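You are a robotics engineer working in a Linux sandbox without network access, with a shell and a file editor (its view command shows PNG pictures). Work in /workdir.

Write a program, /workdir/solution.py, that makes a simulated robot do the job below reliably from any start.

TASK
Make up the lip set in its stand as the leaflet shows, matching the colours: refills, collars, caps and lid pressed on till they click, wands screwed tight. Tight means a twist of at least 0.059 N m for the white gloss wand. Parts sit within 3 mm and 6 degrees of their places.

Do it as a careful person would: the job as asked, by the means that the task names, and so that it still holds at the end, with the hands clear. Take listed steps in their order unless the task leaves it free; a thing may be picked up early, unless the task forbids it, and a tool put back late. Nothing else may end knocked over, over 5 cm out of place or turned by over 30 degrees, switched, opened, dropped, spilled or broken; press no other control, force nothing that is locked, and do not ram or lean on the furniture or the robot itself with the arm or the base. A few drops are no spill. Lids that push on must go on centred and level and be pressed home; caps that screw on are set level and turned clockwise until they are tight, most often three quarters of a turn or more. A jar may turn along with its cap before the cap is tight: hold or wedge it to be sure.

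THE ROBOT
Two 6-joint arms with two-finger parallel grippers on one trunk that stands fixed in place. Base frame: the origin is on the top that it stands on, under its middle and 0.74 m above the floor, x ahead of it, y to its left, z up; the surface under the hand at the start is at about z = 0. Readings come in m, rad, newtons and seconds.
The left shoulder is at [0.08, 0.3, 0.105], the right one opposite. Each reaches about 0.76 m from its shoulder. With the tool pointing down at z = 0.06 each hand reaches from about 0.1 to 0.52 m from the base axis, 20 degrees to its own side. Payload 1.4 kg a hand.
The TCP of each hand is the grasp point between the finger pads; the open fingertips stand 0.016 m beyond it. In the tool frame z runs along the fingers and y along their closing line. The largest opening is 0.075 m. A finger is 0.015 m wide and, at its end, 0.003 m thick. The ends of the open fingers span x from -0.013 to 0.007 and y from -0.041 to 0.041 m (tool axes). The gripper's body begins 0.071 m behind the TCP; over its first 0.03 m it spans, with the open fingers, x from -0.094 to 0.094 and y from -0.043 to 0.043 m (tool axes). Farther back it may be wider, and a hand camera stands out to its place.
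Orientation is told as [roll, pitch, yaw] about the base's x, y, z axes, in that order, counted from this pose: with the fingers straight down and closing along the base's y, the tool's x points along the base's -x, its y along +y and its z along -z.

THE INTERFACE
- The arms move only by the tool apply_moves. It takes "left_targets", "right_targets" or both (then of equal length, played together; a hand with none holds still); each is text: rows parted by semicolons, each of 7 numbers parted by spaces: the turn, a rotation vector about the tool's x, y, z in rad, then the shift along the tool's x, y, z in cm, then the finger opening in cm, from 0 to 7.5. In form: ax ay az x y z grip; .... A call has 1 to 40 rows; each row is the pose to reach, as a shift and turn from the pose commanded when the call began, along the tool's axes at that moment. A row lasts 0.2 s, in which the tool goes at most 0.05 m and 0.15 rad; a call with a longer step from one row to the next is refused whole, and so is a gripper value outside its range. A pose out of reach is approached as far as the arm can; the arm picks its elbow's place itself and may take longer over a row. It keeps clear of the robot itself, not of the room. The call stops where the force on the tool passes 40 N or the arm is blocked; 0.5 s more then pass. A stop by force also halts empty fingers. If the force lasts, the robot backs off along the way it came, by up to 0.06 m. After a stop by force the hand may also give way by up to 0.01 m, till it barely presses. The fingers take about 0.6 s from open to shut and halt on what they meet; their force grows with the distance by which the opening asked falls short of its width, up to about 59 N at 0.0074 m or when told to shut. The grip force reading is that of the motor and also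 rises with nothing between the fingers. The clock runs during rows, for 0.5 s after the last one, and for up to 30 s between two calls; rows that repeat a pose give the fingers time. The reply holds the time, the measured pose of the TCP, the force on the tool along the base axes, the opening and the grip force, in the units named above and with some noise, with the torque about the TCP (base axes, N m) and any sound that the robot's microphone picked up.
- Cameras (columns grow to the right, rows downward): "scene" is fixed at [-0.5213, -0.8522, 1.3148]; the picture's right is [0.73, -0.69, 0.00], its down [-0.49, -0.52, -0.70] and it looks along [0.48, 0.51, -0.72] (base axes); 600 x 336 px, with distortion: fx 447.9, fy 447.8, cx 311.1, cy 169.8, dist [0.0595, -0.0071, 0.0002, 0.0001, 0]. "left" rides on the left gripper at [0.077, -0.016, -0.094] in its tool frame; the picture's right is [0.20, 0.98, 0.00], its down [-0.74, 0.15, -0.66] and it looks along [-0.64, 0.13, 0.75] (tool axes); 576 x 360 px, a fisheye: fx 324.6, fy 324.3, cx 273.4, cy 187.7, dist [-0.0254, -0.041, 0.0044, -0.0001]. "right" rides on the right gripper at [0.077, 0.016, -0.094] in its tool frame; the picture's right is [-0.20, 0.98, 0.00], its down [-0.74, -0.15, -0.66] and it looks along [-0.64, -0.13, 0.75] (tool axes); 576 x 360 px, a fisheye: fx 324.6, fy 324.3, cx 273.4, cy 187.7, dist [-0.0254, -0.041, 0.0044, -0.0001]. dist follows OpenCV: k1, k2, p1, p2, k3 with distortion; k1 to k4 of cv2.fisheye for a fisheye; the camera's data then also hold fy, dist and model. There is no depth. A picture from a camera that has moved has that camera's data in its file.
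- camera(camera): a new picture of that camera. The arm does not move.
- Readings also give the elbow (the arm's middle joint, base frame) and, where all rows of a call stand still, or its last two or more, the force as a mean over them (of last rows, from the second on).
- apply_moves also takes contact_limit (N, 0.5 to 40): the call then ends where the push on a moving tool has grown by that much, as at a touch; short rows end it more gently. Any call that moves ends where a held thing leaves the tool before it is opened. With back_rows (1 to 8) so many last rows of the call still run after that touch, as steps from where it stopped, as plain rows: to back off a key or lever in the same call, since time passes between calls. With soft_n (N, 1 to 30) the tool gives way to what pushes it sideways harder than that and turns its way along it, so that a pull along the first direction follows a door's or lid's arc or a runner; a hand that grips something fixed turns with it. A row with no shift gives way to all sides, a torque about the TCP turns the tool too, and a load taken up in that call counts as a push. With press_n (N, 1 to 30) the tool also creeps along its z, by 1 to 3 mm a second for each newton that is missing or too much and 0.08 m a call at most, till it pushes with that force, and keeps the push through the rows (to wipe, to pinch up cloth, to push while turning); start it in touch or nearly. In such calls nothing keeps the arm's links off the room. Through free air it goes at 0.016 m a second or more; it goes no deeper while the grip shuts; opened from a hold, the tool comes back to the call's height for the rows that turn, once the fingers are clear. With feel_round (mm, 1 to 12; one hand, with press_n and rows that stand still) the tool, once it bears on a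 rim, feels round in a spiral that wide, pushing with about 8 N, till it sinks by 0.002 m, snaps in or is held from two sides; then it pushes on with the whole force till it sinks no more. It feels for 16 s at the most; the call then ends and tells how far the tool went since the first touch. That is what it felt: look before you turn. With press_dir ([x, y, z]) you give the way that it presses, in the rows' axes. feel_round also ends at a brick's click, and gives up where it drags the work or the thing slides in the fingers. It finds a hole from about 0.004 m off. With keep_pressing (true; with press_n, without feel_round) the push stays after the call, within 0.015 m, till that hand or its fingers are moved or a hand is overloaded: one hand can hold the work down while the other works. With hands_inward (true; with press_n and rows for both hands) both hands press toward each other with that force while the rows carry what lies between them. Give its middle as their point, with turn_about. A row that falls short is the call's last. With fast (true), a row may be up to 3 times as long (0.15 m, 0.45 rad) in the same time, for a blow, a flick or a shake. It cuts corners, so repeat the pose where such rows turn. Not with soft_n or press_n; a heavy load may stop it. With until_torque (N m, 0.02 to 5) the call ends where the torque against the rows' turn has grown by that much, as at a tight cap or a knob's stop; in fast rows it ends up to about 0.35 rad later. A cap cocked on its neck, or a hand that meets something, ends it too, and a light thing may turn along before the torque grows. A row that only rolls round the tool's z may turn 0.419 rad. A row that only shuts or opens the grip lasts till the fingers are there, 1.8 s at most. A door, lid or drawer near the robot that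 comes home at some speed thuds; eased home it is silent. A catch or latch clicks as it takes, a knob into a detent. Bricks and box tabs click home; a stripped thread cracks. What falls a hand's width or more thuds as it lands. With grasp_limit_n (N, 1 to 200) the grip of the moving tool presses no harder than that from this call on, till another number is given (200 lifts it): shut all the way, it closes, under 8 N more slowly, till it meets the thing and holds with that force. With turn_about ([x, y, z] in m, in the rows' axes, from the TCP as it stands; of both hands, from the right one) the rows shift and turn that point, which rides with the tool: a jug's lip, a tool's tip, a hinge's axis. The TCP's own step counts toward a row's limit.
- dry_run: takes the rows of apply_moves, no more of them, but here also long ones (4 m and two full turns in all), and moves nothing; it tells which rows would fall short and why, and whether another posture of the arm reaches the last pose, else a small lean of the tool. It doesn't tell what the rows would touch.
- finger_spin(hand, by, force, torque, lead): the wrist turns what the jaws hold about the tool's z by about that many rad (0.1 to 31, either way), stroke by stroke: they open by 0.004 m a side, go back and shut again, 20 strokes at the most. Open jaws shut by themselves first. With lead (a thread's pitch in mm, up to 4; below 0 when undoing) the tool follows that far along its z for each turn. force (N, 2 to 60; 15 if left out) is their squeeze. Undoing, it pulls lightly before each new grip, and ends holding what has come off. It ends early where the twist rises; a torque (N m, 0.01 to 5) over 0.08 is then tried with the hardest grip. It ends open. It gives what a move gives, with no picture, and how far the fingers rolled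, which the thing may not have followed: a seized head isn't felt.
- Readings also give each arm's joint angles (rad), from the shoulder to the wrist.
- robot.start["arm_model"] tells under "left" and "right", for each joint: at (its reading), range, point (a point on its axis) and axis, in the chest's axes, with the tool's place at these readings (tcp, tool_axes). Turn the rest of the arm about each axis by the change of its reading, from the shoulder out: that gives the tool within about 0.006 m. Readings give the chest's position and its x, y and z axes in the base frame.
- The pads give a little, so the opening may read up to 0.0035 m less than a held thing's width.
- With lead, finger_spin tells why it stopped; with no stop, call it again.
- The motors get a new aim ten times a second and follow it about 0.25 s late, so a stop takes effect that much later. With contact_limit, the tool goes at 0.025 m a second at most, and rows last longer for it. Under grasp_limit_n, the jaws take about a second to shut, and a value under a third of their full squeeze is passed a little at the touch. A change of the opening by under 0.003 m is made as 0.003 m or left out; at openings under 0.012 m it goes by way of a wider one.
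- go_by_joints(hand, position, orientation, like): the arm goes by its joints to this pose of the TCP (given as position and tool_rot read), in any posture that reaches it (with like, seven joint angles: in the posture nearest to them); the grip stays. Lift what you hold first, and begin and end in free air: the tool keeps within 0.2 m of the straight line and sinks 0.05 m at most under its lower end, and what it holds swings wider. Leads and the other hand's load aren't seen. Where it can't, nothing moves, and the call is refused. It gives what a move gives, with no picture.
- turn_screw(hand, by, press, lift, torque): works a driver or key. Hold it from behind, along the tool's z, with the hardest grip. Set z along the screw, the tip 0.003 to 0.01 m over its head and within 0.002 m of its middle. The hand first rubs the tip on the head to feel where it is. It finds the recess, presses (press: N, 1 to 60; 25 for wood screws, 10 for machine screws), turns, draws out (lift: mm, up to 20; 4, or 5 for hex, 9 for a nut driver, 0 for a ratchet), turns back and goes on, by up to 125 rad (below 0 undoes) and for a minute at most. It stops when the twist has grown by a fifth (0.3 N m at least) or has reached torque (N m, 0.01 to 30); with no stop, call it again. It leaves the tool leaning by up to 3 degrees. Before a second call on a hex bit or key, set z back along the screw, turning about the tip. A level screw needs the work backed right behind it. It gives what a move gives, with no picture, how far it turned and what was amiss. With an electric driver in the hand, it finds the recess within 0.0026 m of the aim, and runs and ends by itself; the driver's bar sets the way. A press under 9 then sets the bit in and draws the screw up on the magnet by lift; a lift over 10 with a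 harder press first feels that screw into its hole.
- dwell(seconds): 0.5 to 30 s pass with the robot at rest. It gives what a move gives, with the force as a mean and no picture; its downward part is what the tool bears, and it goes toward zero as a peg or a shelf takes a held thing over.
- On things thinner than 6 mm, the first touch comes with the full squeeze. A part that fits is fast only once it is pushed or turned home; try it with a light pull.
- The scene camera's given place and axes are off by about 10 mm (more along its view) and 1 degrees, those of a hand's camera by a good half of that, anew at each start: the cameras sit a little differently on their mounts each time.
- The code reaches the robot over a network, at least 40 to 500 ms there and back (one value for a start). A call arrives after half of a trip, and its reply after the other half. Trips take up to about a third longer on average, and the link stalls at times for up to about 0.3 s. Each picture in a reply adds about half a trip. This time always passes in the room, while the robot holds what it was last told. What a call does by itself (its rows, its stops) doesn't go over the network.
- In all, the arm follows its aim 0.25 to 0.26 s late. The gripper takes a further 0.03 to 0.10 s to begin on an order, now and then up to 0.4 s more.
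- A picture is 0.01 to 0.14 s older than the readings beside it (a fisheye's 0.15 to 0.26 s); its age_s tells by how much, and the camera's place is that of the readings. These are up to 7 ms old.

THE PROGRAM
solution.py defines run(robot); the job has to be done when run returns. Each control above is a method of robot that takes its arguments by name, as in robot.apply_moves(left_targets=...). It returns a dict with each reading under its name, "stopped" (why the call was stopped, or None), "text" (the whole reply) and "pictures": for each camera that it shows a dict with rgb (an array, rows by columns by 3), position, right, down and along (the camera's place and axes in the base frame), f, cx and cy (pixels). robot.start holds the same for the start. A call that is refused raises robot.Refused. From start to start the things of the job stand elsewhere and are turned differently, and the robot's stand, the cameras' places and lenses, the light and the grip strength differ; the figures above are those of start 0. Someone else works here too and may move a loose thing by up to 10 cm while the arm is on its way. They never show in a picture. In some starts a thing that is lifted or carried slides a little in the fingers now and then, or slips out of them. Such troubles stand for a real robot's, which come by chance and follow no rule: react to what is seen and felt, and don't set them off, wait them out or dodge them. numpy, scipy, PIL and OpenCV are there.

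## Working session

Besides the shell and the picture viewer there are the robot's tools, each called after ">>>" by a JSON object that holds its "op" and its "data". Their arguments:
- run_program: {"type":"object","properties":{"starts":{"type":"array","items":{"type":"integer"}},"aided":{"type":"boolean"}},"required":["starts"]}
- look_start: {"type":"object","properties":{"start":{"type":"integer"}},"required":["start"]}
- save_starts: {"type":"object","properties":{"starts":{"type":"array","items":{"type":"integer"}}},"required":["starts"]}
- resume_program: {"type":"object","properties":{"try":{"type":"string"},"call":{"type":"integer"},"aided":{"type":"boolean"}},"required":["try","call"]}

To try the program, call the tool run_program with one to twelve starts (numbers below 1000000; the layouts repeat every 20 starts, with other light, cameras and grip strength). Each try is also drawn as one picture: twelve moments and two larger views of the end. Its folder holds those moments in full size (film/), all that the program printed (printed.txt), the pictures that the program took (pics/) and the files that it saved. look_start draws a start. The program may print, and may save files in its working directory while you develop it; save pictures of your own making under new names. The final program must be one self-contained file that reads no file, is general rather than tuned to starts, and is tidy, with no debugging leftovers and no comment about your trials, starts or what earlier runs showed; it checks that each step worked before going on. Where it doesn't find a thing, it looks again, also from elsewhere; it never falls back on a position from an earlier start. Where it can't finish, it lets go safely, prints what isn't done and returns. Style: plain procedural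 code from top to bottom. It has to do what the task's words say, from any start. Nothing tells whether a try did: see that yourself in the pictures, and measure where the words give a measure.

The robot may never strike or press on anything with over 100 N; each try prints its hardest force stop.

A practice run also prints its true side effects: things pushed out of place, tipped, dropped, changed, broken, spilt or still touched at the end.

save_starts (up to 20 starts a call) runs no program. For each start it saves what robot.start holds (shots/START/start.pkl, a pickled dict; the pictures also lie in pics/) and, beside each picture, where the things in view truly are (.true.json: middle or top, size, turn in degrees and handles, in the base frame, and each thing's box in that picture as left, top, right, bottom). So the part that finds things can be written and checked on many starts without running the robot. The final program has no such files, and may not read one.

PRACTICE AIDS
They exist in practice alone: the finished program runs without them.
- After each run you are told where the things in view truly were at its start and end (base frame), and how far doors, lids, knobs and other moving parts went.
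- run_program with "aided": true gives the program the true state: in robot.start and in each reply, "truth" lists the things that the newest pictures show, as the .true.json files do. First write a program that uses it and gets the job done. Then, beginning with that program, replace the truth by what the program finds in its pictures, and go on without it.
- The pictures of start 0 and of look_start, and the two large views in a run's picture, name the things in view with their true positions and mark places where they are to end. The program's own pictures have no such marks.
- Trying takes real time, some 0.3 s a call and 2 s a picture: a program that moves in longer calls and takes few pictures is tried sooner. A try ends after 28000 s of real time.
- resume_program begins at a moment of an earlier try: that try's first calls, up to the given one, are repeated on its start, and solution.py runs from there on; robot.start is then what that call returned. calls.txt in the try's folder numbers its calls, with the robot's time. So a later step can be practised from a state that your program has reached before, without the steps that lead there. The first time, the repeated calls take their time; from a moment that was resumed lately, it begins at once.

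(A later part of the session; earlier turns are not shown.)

View /workdir/v/a.png

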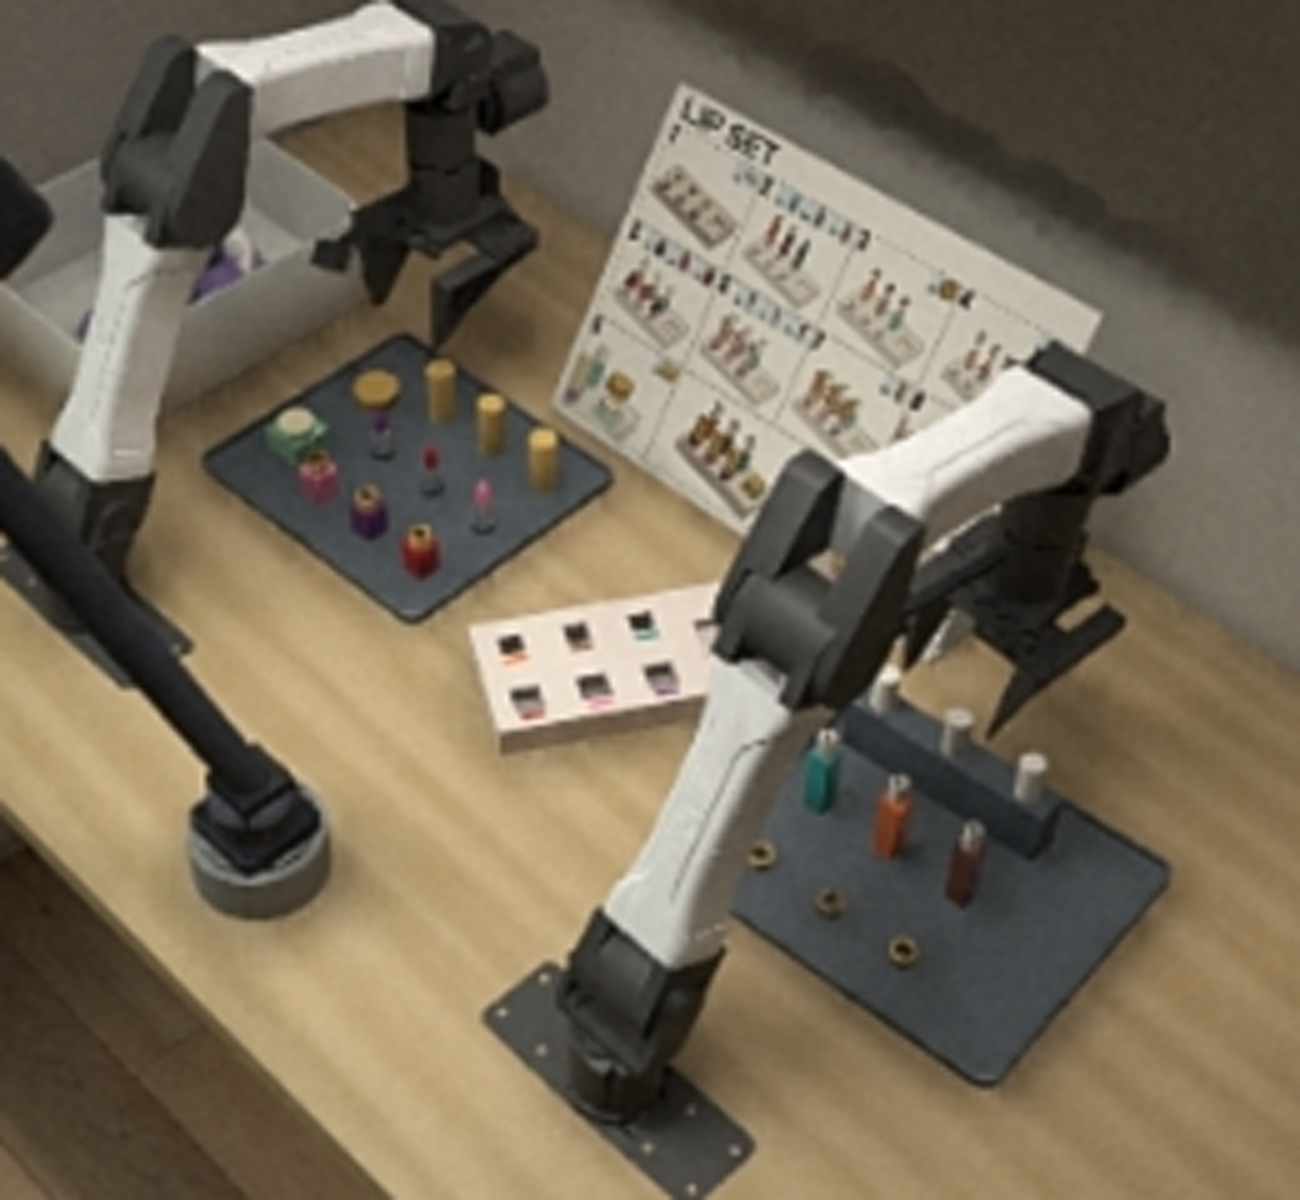

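View /workdir/v/sc0.png

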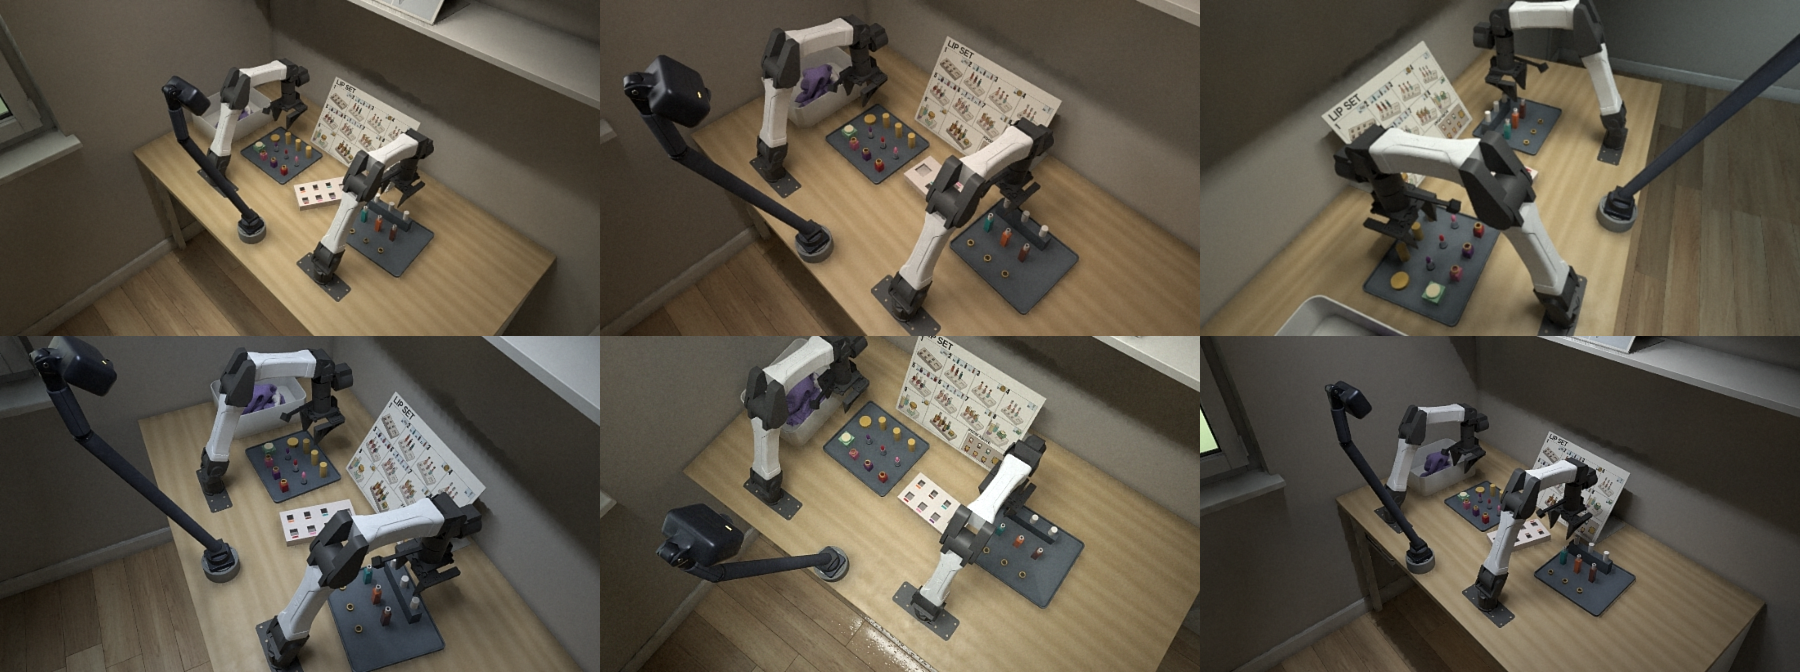

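```bash
cd /workdir; python3 - <<'E'
import json,pickle,numpy as np
for i in range(20):
    d=json.load(open(f'/workdir/shots/{i}/pics/000_scene.true.json'))
    T={t['name']:t for t in d['things']}
    s=pickle.load(open(f'shots/{i}/start.pkl','rb'))
    f=lambda n:(T[n]['centre'][:2],T[n]['yaw']) if n in T else None
    print(i,len(d['things']),'stand',f('stone lip set stand'),'redrefill',f('red lipstick refill'),'orange',f('orange gloss tube'),'cam',s['pictures']['scene']['position'],round(s['pictures']['scene']['f']), s['pictures']['left']['f'],s['pictures']['left']['rgb'].shape)
    print('     ',s['left_position'],s['right_position'],s['chest position'], sorted(set(T))==sorted(set(T)) and len(set(T)))
names=set()
for i in range(20):
    d=json.load(open(f'/workdir/shots/{i}/pics/000_scene.true.json'))
    names|={(t['name'],tuple(t['size'])) for t in d['things']}
for n in sorted(names): print(n)
E
```

```text
0 16 stand ([0.313, -0.052], -30.0) redrefill ([0.343, 0.205], 92.0) orange ([0.334, -0.303], 95.0) cam [-0.5213 -0.8522  1.3148] 448 324.6 (360, 576, 3)
      [0.3985, 0.294, 0.1128] [0.398, -0.2934, 0.1212] [0.0001, -0.0001, 0.1049] 14
1 16 stand ([0.387, -0.11], 86.0) redrefill ([0.378, 0.144], 90.0) orange ([0.385, -0.359], 88.0) cam [-0.2056 -0.618   1.1098] 448 324.6 (360, 576, 3)
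      [0.3968, 0.2935, 0.1135] [0.3976, -0.2936, 0.1215] [0.0001, 0.0002, 0.1049] 14
2 16 stand ([0.358, -0.017], -9.0) redrefill ([0.384, 0.26], 92.0) orange ([0.394, -0.246], 87.0) cam [0.0561 0.6031 0.7619] 330 324.6 (360, 576, 3)
      [0.3972, 0.2924, 0.1127] [0.3985, -0.294, 0.121] [-0.0001, -0.0001, 0.1051] 14
3 16 stand ([0.309, 0.024], -10.0) redrefill ([0.331, 0.261], 93.0) orange ([0.338, -0.267], 83.0) cam [-0.0424 -0.7175  1.0847] 448 324.6 (360, 576, 3)
      [0.3974, 0.2943, 0.1129] [0.3987, -0.2935, 0.1214] [0.0002, 0.0, 0.1049] 14
4 16 stand ([0.329, -0.142], -94.0) redrefill ([0.384, 0.107], 86.0) orange ([0.38, -0.404], 91.0) cam [-0.0648 -0.3709  1.3055] 448 324.6 (360, 576, 3)
      [0.3981, 0.2925, 0.1131] [0.3986, -0.2932, 0.1213] [0.0001, -0.0, 0.105] 14
5 16 stand ([0.35, -0.134], 163.0) redrefill ([0.392, 0.09], 90.0) orange ([0.385, -0.399], 95.0) cam [-0.5361 -1.0762  1.1398] 448 324.6 (360, 576, 3)
      [0.3984, 0.2931, 0.1126] [0.3976, -0.2931, 0.1216] [-0.0002, -0.0001, 0.1048] 14
6 16 stand ([0.374, -0.141], -3.0) redrefill ([0.394, 0.151], 92.0) orange ([0.384, -0.365], 87.0) cam [ 0.0615 -0.8774  0.3309] 432 324.6 (360, 576, 3)
      [0.3975, 0.2929, 0.1124] [0.3988, -0.2931, 0.1214] [0.0, 0.0001, 0.1051] 14
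7 16 stand ([0.371, -0.156], 158.0) redrefill ([0.391, 0.089], 94.0) orange ([0.39, -0.425], 83.0) cam [ 0.0238 -0.2609  0.9831] 448 324.6 (360, 576, 3)
      [0.3977, 0.2942, 0.113] [0.2121, -0.5128, 0.1219] [-0.0001, -0.0001, 0.1051] 14
8 16 stand ([0.29, -0.14], 178.0) redrefill ([0.293, 0.136], 88.0) orange ([0.297, -0.37], 90.0) cam [-0.2116 -0.5724  0.7444] 399 324.6 (360, 576, 3)
      [0.3983, 0.2936, 0.1127] [0.398, -0.2941, 0.1211] [-0.0001, -0.0, 0.1052] 14
9 16 stand ([0.355, -0.102], 7.0) redrefill ([0.385, 0.142], 88.0) orange ([0.393, -0.339], 92.0) cam [ 0.0985 -0.0472  0.9906] 445 324.6 (360, 576, 3)
      [0.3984, 0.2939, 0.1099] [0.399, -0.2939, 0.1209] [0.0, 0.0, 0.105] 14
10 16 stand ([0.247, 0.023], -173.0) redrefill ([0.279, 0.234], 89.0) orange ([0.286, -0.25], 84.0) cam [-0.5975 -1.1168  0.9359] 448 324.6 (360, 576, 3)
      [0.3986, 0.2936, 0.1136] [0.3977, -0.2938, 0.1224] [0.0001, 0.0, 0.1049] 14
11 16 stand ([0.291, 0.02], 178.0) redrefill ([0.329, 0.243], 89.0) orange ([0.341, -0.24], 86.0) cam [-0.073   0.0012  0.9516] 448 324.6 (360, 576, 3)
      [0.3982, 0.2934, 0.1129] [0.398, -0.2938, 0.1211] [0.0001, -0.0001, 0.1049] 14
12 16 stand ([0.337, -0.039], 148.0) redrefill ([0.378, 0.194], 90.0) orange ([0.386, -0.318], 83.0) cam [-0.2883 -0.6391  1.0242] 448 324.6 (360, 576, 3)
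      [0.3975, 0.2935, 0.1129] [0.3981, -0.2933, 0.1215] [-0.0001, -0.0001, 0.105] 14
13 16 stand ([0.23, 0.034], 161.0) redrefill ([0.288, 0.282], 87.0) orange ([0.291, -0.203], 92.0) cam [-0.018  -0.1697  0.9698] 349 324.6 (360, 576, 3)
      [0.3976, 0.2928, 0.116] [0.3985, -0.2936, 0.1227] [-0.0, -0.0001, 0.1051] 14
14 16 stand ([0.265, -0.178], 11.0) redrefill ([0.341, 0.084], 91.0) orange ([0.336, -0.396], 91.0) cam [0.0802 0.1569 0.9875] 350 324.6 (360, 576, 3)
      [0.3985, 0.2939, 0.1128] [0.3982, -0.2936, 0.1213] [0.0, -0.0001, 0.1051] 14
15 16 stand ([0.436, -0.042], -102.0) redrefill ([0.381, 0.209], 88.0) orange ([0.397, -0.305], 93.0) cam [ 0.1524 -0.04    1.0193] 372 324.6 (360, 576, 3)
      [0.3975, 0.2925, 0.1046] [0.3971, -0.2942, 0.122] [0.0, -0.0002, 0.1051] 14
16 16 stand ([0.316, 0.056], -81.0) redrefill ([0.338, 0.303], 94.0) orange ([0.337, -0.192], 92.0) cam [-0.2144  0.6508  0.6063] 405 324.6 (360, 576, 3)
      [0.3968, 0.2933, 0.1043] [0.3984, -0.2939, 0.1214] [0.0001, 0.0001, 0.105] 14
17 16 stand ([0.344, -0.054], 45.0) redrefill ([0.333, 0.189], 92.0) orange ([0.334, -0.302], 93.0) cam [ 0.0462 -0.0157  1.0005] 448 324.6 (360, 576, 3)
      [0.3977, 0.2923, 0.1142] [0.3992, -0.2936, 0.1213] [0.0, -0.0001, 0.1049] 14
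18 16 stand ([0.313, -0.007], 76.0) redrefill ([0.388, 0.238], 93.0) orange ([0.38, -0.251], 88.0) cam [-0.2551 -0.9048  1.3518] 448 324.6 (360, 576, 3)
      [0.398, 0.2928, 0.107] [0.3977, -0.2932, 0.1205] [-0.0, -0.0, 0.105] 14
19 16 stand ([0.289, -0.05], -56.0) redrefill ([0.328, 0.194], 90.0) orange ([0.328, -0.294], 90.0) cam [-0.469  -0.7031  0.8418] 448 324.6 (360, 576, 3)
      [0.397, 0.2926, 0.1125] [0.398, -0.2937, 0.1212] [-0.0001, -0.0001, 0.105] 14
('brown gloss tube', (0.018, 0.018, 0.078))
('gold gloss collar', (0.018, 0.018, 0.01))
('gold lipstick cap', (0.023, 0.023, 0.053))
('green balm pot', (0.038, 0.038, 0.03))
('orange gloss tube', (0.018, 0.018, 0.078))
('pink lipstick case', (0.022, 0.022, 0.042))
('pink lipstick refill', (0.013, 0.013, 0.048))
('purple lipstick case', (0.022, 0.022, 0.042))
('purple lipstick refill', (0.013, 0.013, 0.048))
('red lipstick case', (0.022, 0.022, 0.042))
('red lipstick refill', (0.013, 0.013, 0.048))
('stone lip set stand', (0.22, 0.11, 0.03))
('teal gloss tube', (0.018, 0.018, 0.078))
('white gloss wand', (0.018, 0.018, 0.078))
```

View /workdir/v/sc6.png

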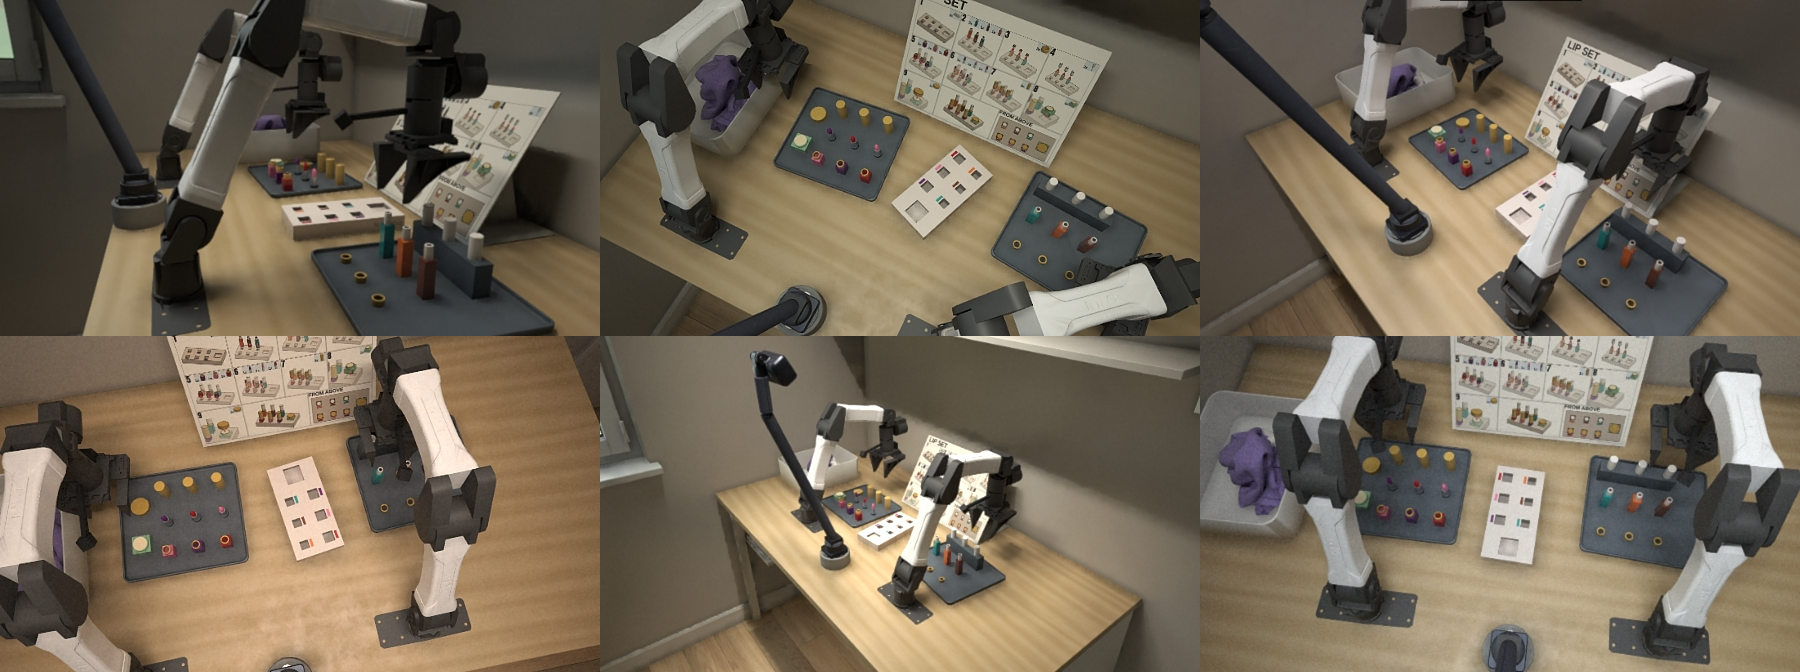

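>>> {"op": "look_start", "data": {"start": 4}}

```text
time_s: 0.0
left_position: [0.3981, 0.2925, 0.1131]
left_tool_rot: [-0.016, 0.007, 0.005]
left_ft_force: [-0.8, 0.1, 0.3]
left_moment: [-0.01, -0.04, 0.02]
left_finger_gap: 0.0749
left_grip_force: 0.1
left_joint angles: [0.012, 0.436, 0.0, 1.339, 1.372, 1.553, 0.017]
left_elbow: [0.192, 0.2981, 0.3439]
right_position: [0.3986, -0.2932, 0.1213]
right_tool_rot: [0.014, 0.016, -0.009]
right_ft_force: [-0.5, 0.5, -0.2]
right_moment: [0.02, -0.06, 0.02]
right_finger_gap: 0.0749
right_grip_force: 0.0
right_joint angles: [0.01, 0.45, 0.0, 1.288, 1.419, 1.557, 0.019]
right_elbow: [0.1951, -0.2991, 0.343]
chest position: [0.0001, -0.0, 0.105]
chest axes: [[1.0, 0.0, 0.0], [0.0, 1.0, 0.0], [0.0, 0.0, 1.0]]
pictures: runs/002_start4/pics/000_scene.png, runs/002_start4/pics/000_right.png, runs/002_start4/pics/000_left.png
```

```bash
cd /workdir; cat > solution.py <<'E'
import numpy as np, time
from scipy.spatial.transform import Rotation as Rot
R0=np.diag([-1.,1,-1])
def run(robot):
    print([m for m in dir(robot) if not m.startswith('_')])
    def show(r):
        print(r['text']); print('keys',list(r.keys()), list(r.get('pictures',{}).keys()))
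    r=robot.apply_moves(left_targets='0 0 0 0 0 -4 7.5;0 0 0 0 0 -8 7.5;0 0 0 0 0 -10 7.5',right_targets='0 0 0 0 0 -4 7.5;0 0 0 0 0 -8 7.5;0 0 0 0 0 -10 7.5')
    show(r)
    for hand,pos,ori in [('left',[0.40,0.12,0.22],[0,-0.4,-0.1]),('left',[0.43,0.08,0.17],[0,-0.5,-0.1]),('left',[0.46,0.08,0.24],[0,-0.5,-0.1]),('left',[0.44,-0.02,0.16],[0,-0.5,-0.2]),('left',[0.46,-0.02,0.24],[0,-0.5,-0.2]),('left',[0.44,-0.09,0.15],[0,-0.4,-0.2]),
        ('left',[0.28,-0.04,0.14],[0,0.3,-0.2]),('left',[0.28,0.22,0.14],[0,0.3,0]),('left',[0.25,0.22,0.11],[0,0,0]),
        ('right',[0.28,-0.3,0.16],[0,0.3,0]),('right',[0.25,-0.3,0.13],[0,0,0]),('right',[0.22,-0.3,0.08],[0,-0.3,0])]:
        try:
            r=robot.go_by_joints(hand=hand,position=pos,orientation=ori)
            print(hand,pos,ori); show(r)
            r=robot.camera(camera=hand)
            show(r)
        except robot.Refused as e:
            print('refused',pos,e)
    r=robot.dry_run(left_targets='0 0 0 -50 0 0 7.5'); show(r)
    r=robot.camera(camera='scene')
E
```

```text
(no output)
```

>>> {"op": "run_program", "data": {"starts": [0], "aided": true}}

```text
start 0: the program ran to its end; ended at 12 s after 20 calls; force stops 0; side effects: none; picture: runs/003_start0/film.png
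truly, at the start (base frame, m): stone lip set stand middle [0.313, -0.052, 0.015], turned -30.0 degrees; red lipstick case middle [0.275, 0.141, 0.026], turned 92.0 degrees; pink lipstick case middle [0.271, 0.265, 0.026], turned 92.0 degrees; purple lipstick case middle [0.273, 0.203, 0.026], turned 92.0 degrees; orange gloss tube middle [0.334, -0.303, 0.044], turned 95.0 degrees; brown gloss tube middle [0.339, -0.365, 0.044], turned 95.0 degrees; teal gloss tube middle [0.328, -0.241, 0.044], turned 95.0 degrees; green balm pot middle [0.294, 0.322, 0.02], turned 92.0 degrees; red lipstick refill middle [0.343, 0.205, 0.029], turned 92.0 degrees; gold lipstick cap middle [0.411, 0.269, 0.032], turned 92.0 degrees; pink lipstick refill middle [0.345, 0.143, 0.029], turned 92.0 degrees; gold lipstick cap middle [0.413, 0.207, 0.032], turned 92.0 degrees; purple lipstick refill middle [0.341, 0.267, 0.029], turned 92.0 degrees; gold lipstick cap middle [0.415, 0.145, 0.032], turned 92.0 degrees; gold gloss collar middle [0.259, -0.247, 0.01], turned 95.0 degrees; white gloss wand middle [0.4, -0.235, 0.05], turned 95.0 degrees
truly, at the end (base frame, m): stone lip set stand middle [0.313, -0.052, 0.015], turned -30.0 degrees; red lipstick case middle [0.275, 0.141, 0.026], turned 92.0 degrees; pink lipstick case middle [0.271, 0.265, 0.026], turned 92.0 degrees; purple lipstick case middle [0.273, 0.203, 0.026], turned 92.0 degrees; orange gloss tube middle [0.334, -0.303, 0.044], turned 95.0 degrees; brown gloss tube middle [0.339, -0.365, 0.044], turned 95.0 degrees; teal gloss tube middle [0.328, -0.241, 0.044], turned 95.0 degrees; green balm pot middle [0.294, 0.322, 0.02], turned 92.0 degrees; red lipstick refill middle [0.343, 0.205, 0.029], turned 92.0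 degrees; gold lipstick cap middle [0.411, 0.269, 0.032], turned 92.0 degrees; pink lipstick refill middle [0.345, 0.143, 0.029], turned 92.0 degrees; gold lipstick cap middle [0.413, 0.207, 0.032], turned 92.0 degrees; purple lipstick refill middle [0.341, 0.267, 0.029], turned 92.0 degrees; gold lipstick cap middle [0.415, 0.145, 0.032], turned 92.0 degrees; gold gloss collar middle [0.259, -0.247, 0.01], turned 95.0 degrees; white gloss wand middle [0.4, -0.235, 0.05], turned 95.0 degrees
2, 0.0, 1.957, 1.271, 1.59, 0.349]
left_elbow: [0.0611, 0.3002, 0.3681]
right_position: [0.4001, -0.293, 0.1496]
right_tool_rot: [0.014, -0.003, -0.005]
right_ft_force: [-6.2, 0.1, -3.3]
right_moment: [-0.01, -0.16, -0.01]
right_finger_gap: 0.0749
right_grip_force: 0.0
right_joint angles: [0.012, 0.452, 0.0, 1.168, 1.517, 1.557, 0.017]
right_elbow: [0.1961, -0.2981, 0.3421]
chest position: [0.0001, -0.0001, 0.1049]
chest axes: [[1.0, 0.0001, 0.0], [-0.0001, 1.0, 0.0], [0.0, 0.0, 1.0]]
keys ['stopped', 'text', 'time_s', 'left_position', 'left_tool_rot', 'left_ft_force', 'left_moment', 'left_finger_gap', 'left_grip_force', 'left_joint angles', 'left_elbow', 'right_position', 'right_tool_rot', 'right_ft_force', 'right_moment', 'right_finger_gap', 'right_grip_force', 'right_joint angles', 'right_elbow', 'chest position', 'chest axes', 'truth', 'pictures'] []
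taken
keys ['stopped', 'text', 'taken', 'truth', 'pictures'] ['left']
refused [0.28, -0.3, 0.16] it found no way there; nothing moved
right [0.25, -0.3, 0.13] [0, 0, 0]
time_s: 10.9
left_position: [0.2517, 0.2193, 0.1098]
left_tool_rot: [0.016, 0.01, 0.009]
left_ft_force: [4.5, -3.3, 1.9]
left_moment: [0.04, 0.0, 0.09]
left_finger_gap: 0.0749
left_grip_force: 0.1
left_joint angles: [0.335, -0.072, 0.0, 1.958, 1.271, 1.581, 0.344]
left_elbow: [0.0611, 0.3002, 0.3681]
right_position: [0.246, -0.2956, 0.1333]
right_tool_rot: [0.011, 0.03, -0.004]
right_ft_force: [1.6, 2.2, 1.8]
right_moment: [0.06, 0.04, -0.08]
right_finger_gap: 0.0749
right_grip_force: 0.1
right_joint angles: [0.01, -0.133, 0.0, 1.922, 1.382, 1.56, 0.014]
right_elbow: [0.045, -0.3, 0.367]
chest position: [0.0001, -0.0001, 0.1049]
chest axes: [[1.0, -0.0001, 0.0], [0.0001, 1.0, 0.0], [0.0, 0.0, 1.0]]
keys ['stopped', 'text', 'time_s', 'left_position', 'left_tool_rot', 'left_ft_force', 'left_moment', 'left_finger_gap', 'left_grip_force', 'left_joint angles', 'left_elbow', 'right_position', 'right_tool_rot', 'right_ft_force', 'right_moment', 'right_finger_gap', 'right_grip_force', 'right_joint angles', 'right_elbow', 'chest position', 'chest axes', 'truth', 'pictures'] []
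taken
keys ['stopped', 'text', 'taken', 'truth', 'pictures'] ['right']
refused [0.22, -0.3, 0.08] it found no way there; nothing moved
left hand would fall short: row 1 (row 1: joint 4 at its end (1 is at the shoulder); short by 0.292 m and 0.0 rad; no clear posture reaches the last pose from here)
keys ['stopped', 'text', 'left hand would fall short', 'truth', 'pictures'] []
```

```bash
cd /workdir; ls runs/003_start0 runs/003_start0/*/; cat runs/003_start0/calls.txt; grep -v -E 'chest|elbow' runs/003_start0/printed.txt | head -150
```

```text
runs/003_start0:
calls.txt
film
film.png
pics
printed.txt
solution.py

runs/003_start0/film/:
00_0s.png
01_0s.png
02_6s.png
03_6s.png
04_6s.png
05_11s.png
06_11s.png
07_12s.png
08_12s.png
09_12s.png
10_12s.png
11_12s.png

runs/003_start0/pics/:
000_left.json
000_left.png
000_right.json
000_right.png
000_scene.json
000_scene.png
003_left.json
003_left.png
005_left.json
005_left.png
009_left.json
009_left.png
015_left.json
015_left.png
019_right.json
019_right.png
022_scene.json
022_scene.png
1 0.8 s apply_moves
2 2.1 s go_by_joints
3 2.4 s camera
4 3.6 s go_by_joints
5 3.9 s camera
6 5.6 s go_by_joints
7 5.8 s camera
8 8.7 s go_by_joints
9 9.0 s camera
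10 10.9 s go_by_joints
11 11.2 s camera
12 11.8 s dry_run
13 12.1 s camera
['Refused', 'start']
time_s: 0.8
left_position: [0.4065, 0.2936, 0.1531]
left_tool_rot: [-0.012, -0.047, 0.009]
left_ft_force: [-5.0, 0.4, -2.4]
left_moment: [-0.01, -0.1, 0.0]
left_finger_gap: 0.0749
left_grip_force: 0.0
left_joint angles: [0.01, 0.438, 0.0, 1.168, 1.489, 1.559, 0.019]
right_position: [0.4014, -0.293, 0.1491]
right_tool_rot: [0.014, -0.01, -0.005]
right_ft_force: [-7.0, 0.6, -3.1]
right_moment: [0.0, -0.02, 0.02]
right_finger_gap: 0.0749
right_grip_force: 0.0
right_joint angles: [0.012, 0.452, 0.0, 1.169, 1.51, 1.557, 0.017]
right hand out of reach, approached as far as the arm can: row 1 (row 1: joint 4 at its end (1 is at the shoulder); short by 0.016 m and 0.0 rad)
left joints allow a turn about the tool's z of: [2.094, -2.094]
right joints allow a turn about the tool's z of: [2.094, -2.094]
left [0.4, 0.12, 0.22] [0, -0.4, -0.1]
time_s: 2.1
left_position: [0.3913, 0.1159, 0.2111]
left_tool_rot: [-0.002, -0.349, -0.159]
left_ft_force: [-0.6, -0.6, -1.8]
left_moment: [0.02, 0.07, -0.07]
left_finger_gap: 0.0749
left_grip_force: 0.0
left_joint angles: [0.52, 0.34, 0.0, 1.068, 1.403, 1.689, 0.34]
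right_position: [0.3997, -0.2932, 0.1496]
right_tool_rot: [0.014, -0.003, -0.007]
right_ft_force: [-5.8, 0.5, -2.8]
right_moment: [-0.03, -0.12, -0.02]
right_finger_gap: 0.0749
right_grip_force: 0.0
right_joint angles: [0.01, 0.452, 0.0, 1.169, 1.517, 1.557, 0.017]
taken
keys ['stopped', 'text', 'taken', 'truth', 'pictures'] ['left']
left [0.43, 0.08, 0.17] [0, -0.5, -0.1]
time_s: 3.6
left_position: [0.4188, 0.0848, 0.1747]
left_tool_rot: [0.007, -0.463, -0.131]
left_ft_force: [0.2, -0.2, 2.0]
left_moment: [0.1, 0.07, -0.1]
left_finger_gap: 0.0749
left_grip_force: 0.0
left_joint angles: [0.579, 0.353, 0.0, 1.227, 1.141, 1.772, 0.407]
right_position: [0.3998, -0.2931, 0.1496]
right_tool_rot: [0.014, -0.003, -0.005]
right_ft_force: [-5.5, -0.3, -3.2]
right_moment: [-0.03, -0.1, -0.05]
right_finger_gap: 0.0749
right_grip_force: 0.0
right_joint angles: [0.012, 0.452, 0.0, 1.169, 1.517, 1.557, 0.017]
taken
keys ['stopped', 'text', 'taken', 'truth', 'pictures'] ['left']
refused [0.46, 0.08, 0.24] it found no way there; nothing moved
left [0.44, -0.02, 0.16] [0, -0.5, -0.2]
time_s: 5.6
left_position: [0.4391, -0.0258, 0.1628]
left_tool_rot: [-0.023, -0.513, -0.216]
left_ft_force: [-6.0, 7.3, -4.8]
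left_moment: [-0.04, -0.03, -0.1]
left_finger_gap: 0.0749
left_grip_force: 0.1
left_joint angles: [0.747, 0.705, 0.0, 0.745, 1.229, 1.801, 0.469]
right_position: [0.3999, -0.2932, 0.1496]
right_tool_rot: [0.014, -0.003, -0.007]
right_ft_force: [-5.3, 0.9, -1.7]
right_moment: [0.0, -0.12, -0.03]
right_finger_gap: 0.0749
right_grip_force: 0.1
right_joint angles: [0.01, 0.452, 0.0, 1.169, 1.517, 1.557, 0.017]
taken
keys ['stopped', 'text', 'taken', 'truth', 'pictures'] ['left']
refused [0.46, -0.02, 0.24] it found no way there; nothing moved
refused [0.44, -0.09, 0.15] it found no way there; nothing moved
refused [0.28, -0.04, 0.14] it found no way there; nothing moved
refused [0.28, 0.22, 0.14] it found no way there; nothing moved
left [0.25, 0.22, 0.11] [0, 0, 0]
time_s: 8.7
left_position: [0.2525, 0.2205, 0.1099]
left_tool_rot: [0.023, 0.005, 0.012]
left_ft_force: [3.6, -1.9, 1.6]
left_moment: [0.06, -0.01, 0.07]
left_finger_gap: 0.0749
left_grip_force: 0.1
left_joint angles: [0.335, -0.072, 0.0, 1.957, 1.271, 1.59, 0.349]
right_position: [0.4001, -0.293, 0.1496]
right_tool_rot: [0.014, -0.003, -0.005]
right_ft_force: [-6.2, 0.1, -3.3]
right_moment: [-0.01, -0.16, -0.01]
right_finger_gap: 0.0749
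right_grip_force: 0.0
right_joint angles: [0.012, 0.452, 0.0, 1.168, 1.517, 1.557, 0.017]
taken
keys ['stopped', 'text', 'taken', 'truth', 'pictures'] ['left']
refused [0.28, -0.3, 0.16] it found no way there; nothing moved
right [0.25, -0.3, 0.13] [0, 0, 0]
time_s: 10.9
left_position: [0.2517, 0.2193, 0.1098]
left_tool_rot: [0.016, 0.01, 0.009]
left_ft_force: [4.5, -3.3, 1.9]
left_moment: [0.04, 0.0, 0.09]
left_finger_gap: 0.0749
left_grip_force: 0.1
left_joint angles: [0.335, -0.072, 0.0, 1.958, 1.271, 1.581, 0.344]
right_position: [0.246, -0.2956, 0.1333]
right_tool_rot: [0.011, 0.03, -0.004]
right_ft_force: [1.6, 2.2, 1.8]
right_moment: [0.06, 0.04, -0.08]
right_finger_gap: 0.0749
right_grip_force: 0.1
right_joint angles: [0.01, -0.133, 0.0, 1.922, 1.382, 1.56, 0.014]
taken
keys ['stopped', 'text', 'taken', 'truth', 'pictures'] ['right']
refused [0.22, -0.3, 0.08] it found no way there; nothing moved
left hand would fall short: row 1 (row 1: joint 4 at its end (1 is at the shoulder); short by 0.292 m and 0.0 rad; no clear posture reaches the last pose from here)
keys ['stopped', 'text', 'left hand would fall short', 'truth', 'pictures'] []
```

View /workdir/runs/003_start0/film.png

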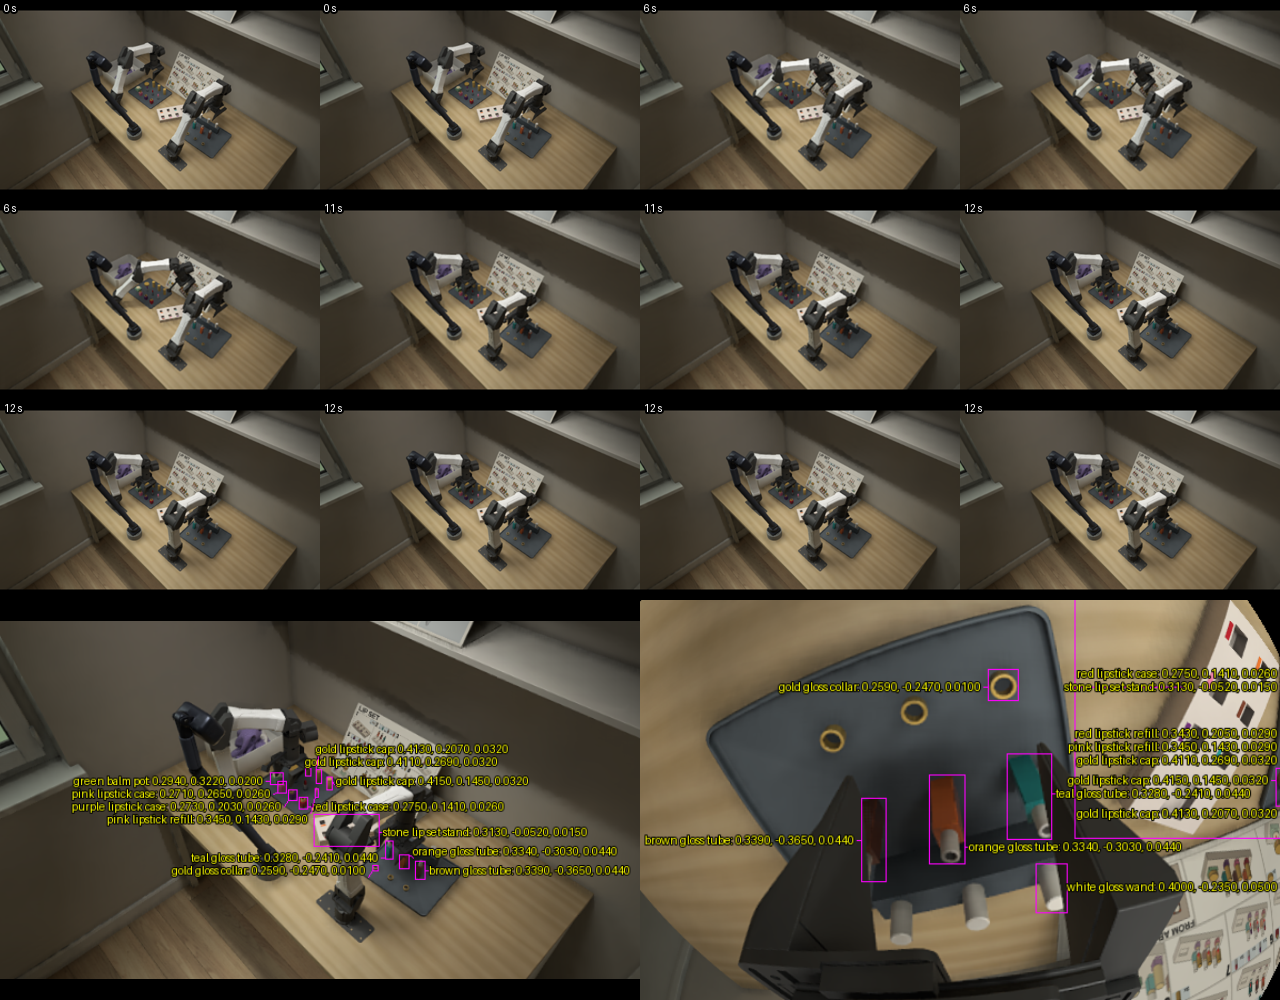

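```bash
cd /workdir; cat > undist.py <<'E'
import cv2, numpy as np, json
def load(p):
    d=json.load(open(p.replace('.png','.json'))); d['bgr']=cv2.imread(p); return d
def proj(d,P):
    P=np.asarray(P,float); R=np.array([d['right'],d['down'],d['along']]); c=(P-np.array(d['position']))@R.T
    r=np.hypot(c[...,0],c[...,1]); th=np.arctan2(r,c[...,2]); k=d['dist']
    td=th*(1+k[0]*th**2+k[1]*th**4+k[2]*th**6+k[3]*th**8)
    s=td/np.maximum(r,1e-12)
    return np.stack([d['f']*s*c[...,0]+d['cx'],d['fy']*s*c[...,1]+d['cy']],-1)
E
python3 - <<'E'
import cv2,numpy as np
from undist import *
out=[]
for n in ['003_left','005_left','009_left','015_left']:
    im=cv2.imread(f'runs/003_start0/pics/{n}.png')[::-1,::-1]
    cv2.imwrite(f'v/{n}.png',cv2.resize(im,None,fx=3,fy=3,interpolation=cv2.INTER_CUBIC))
E
```

```text
(no output)
```

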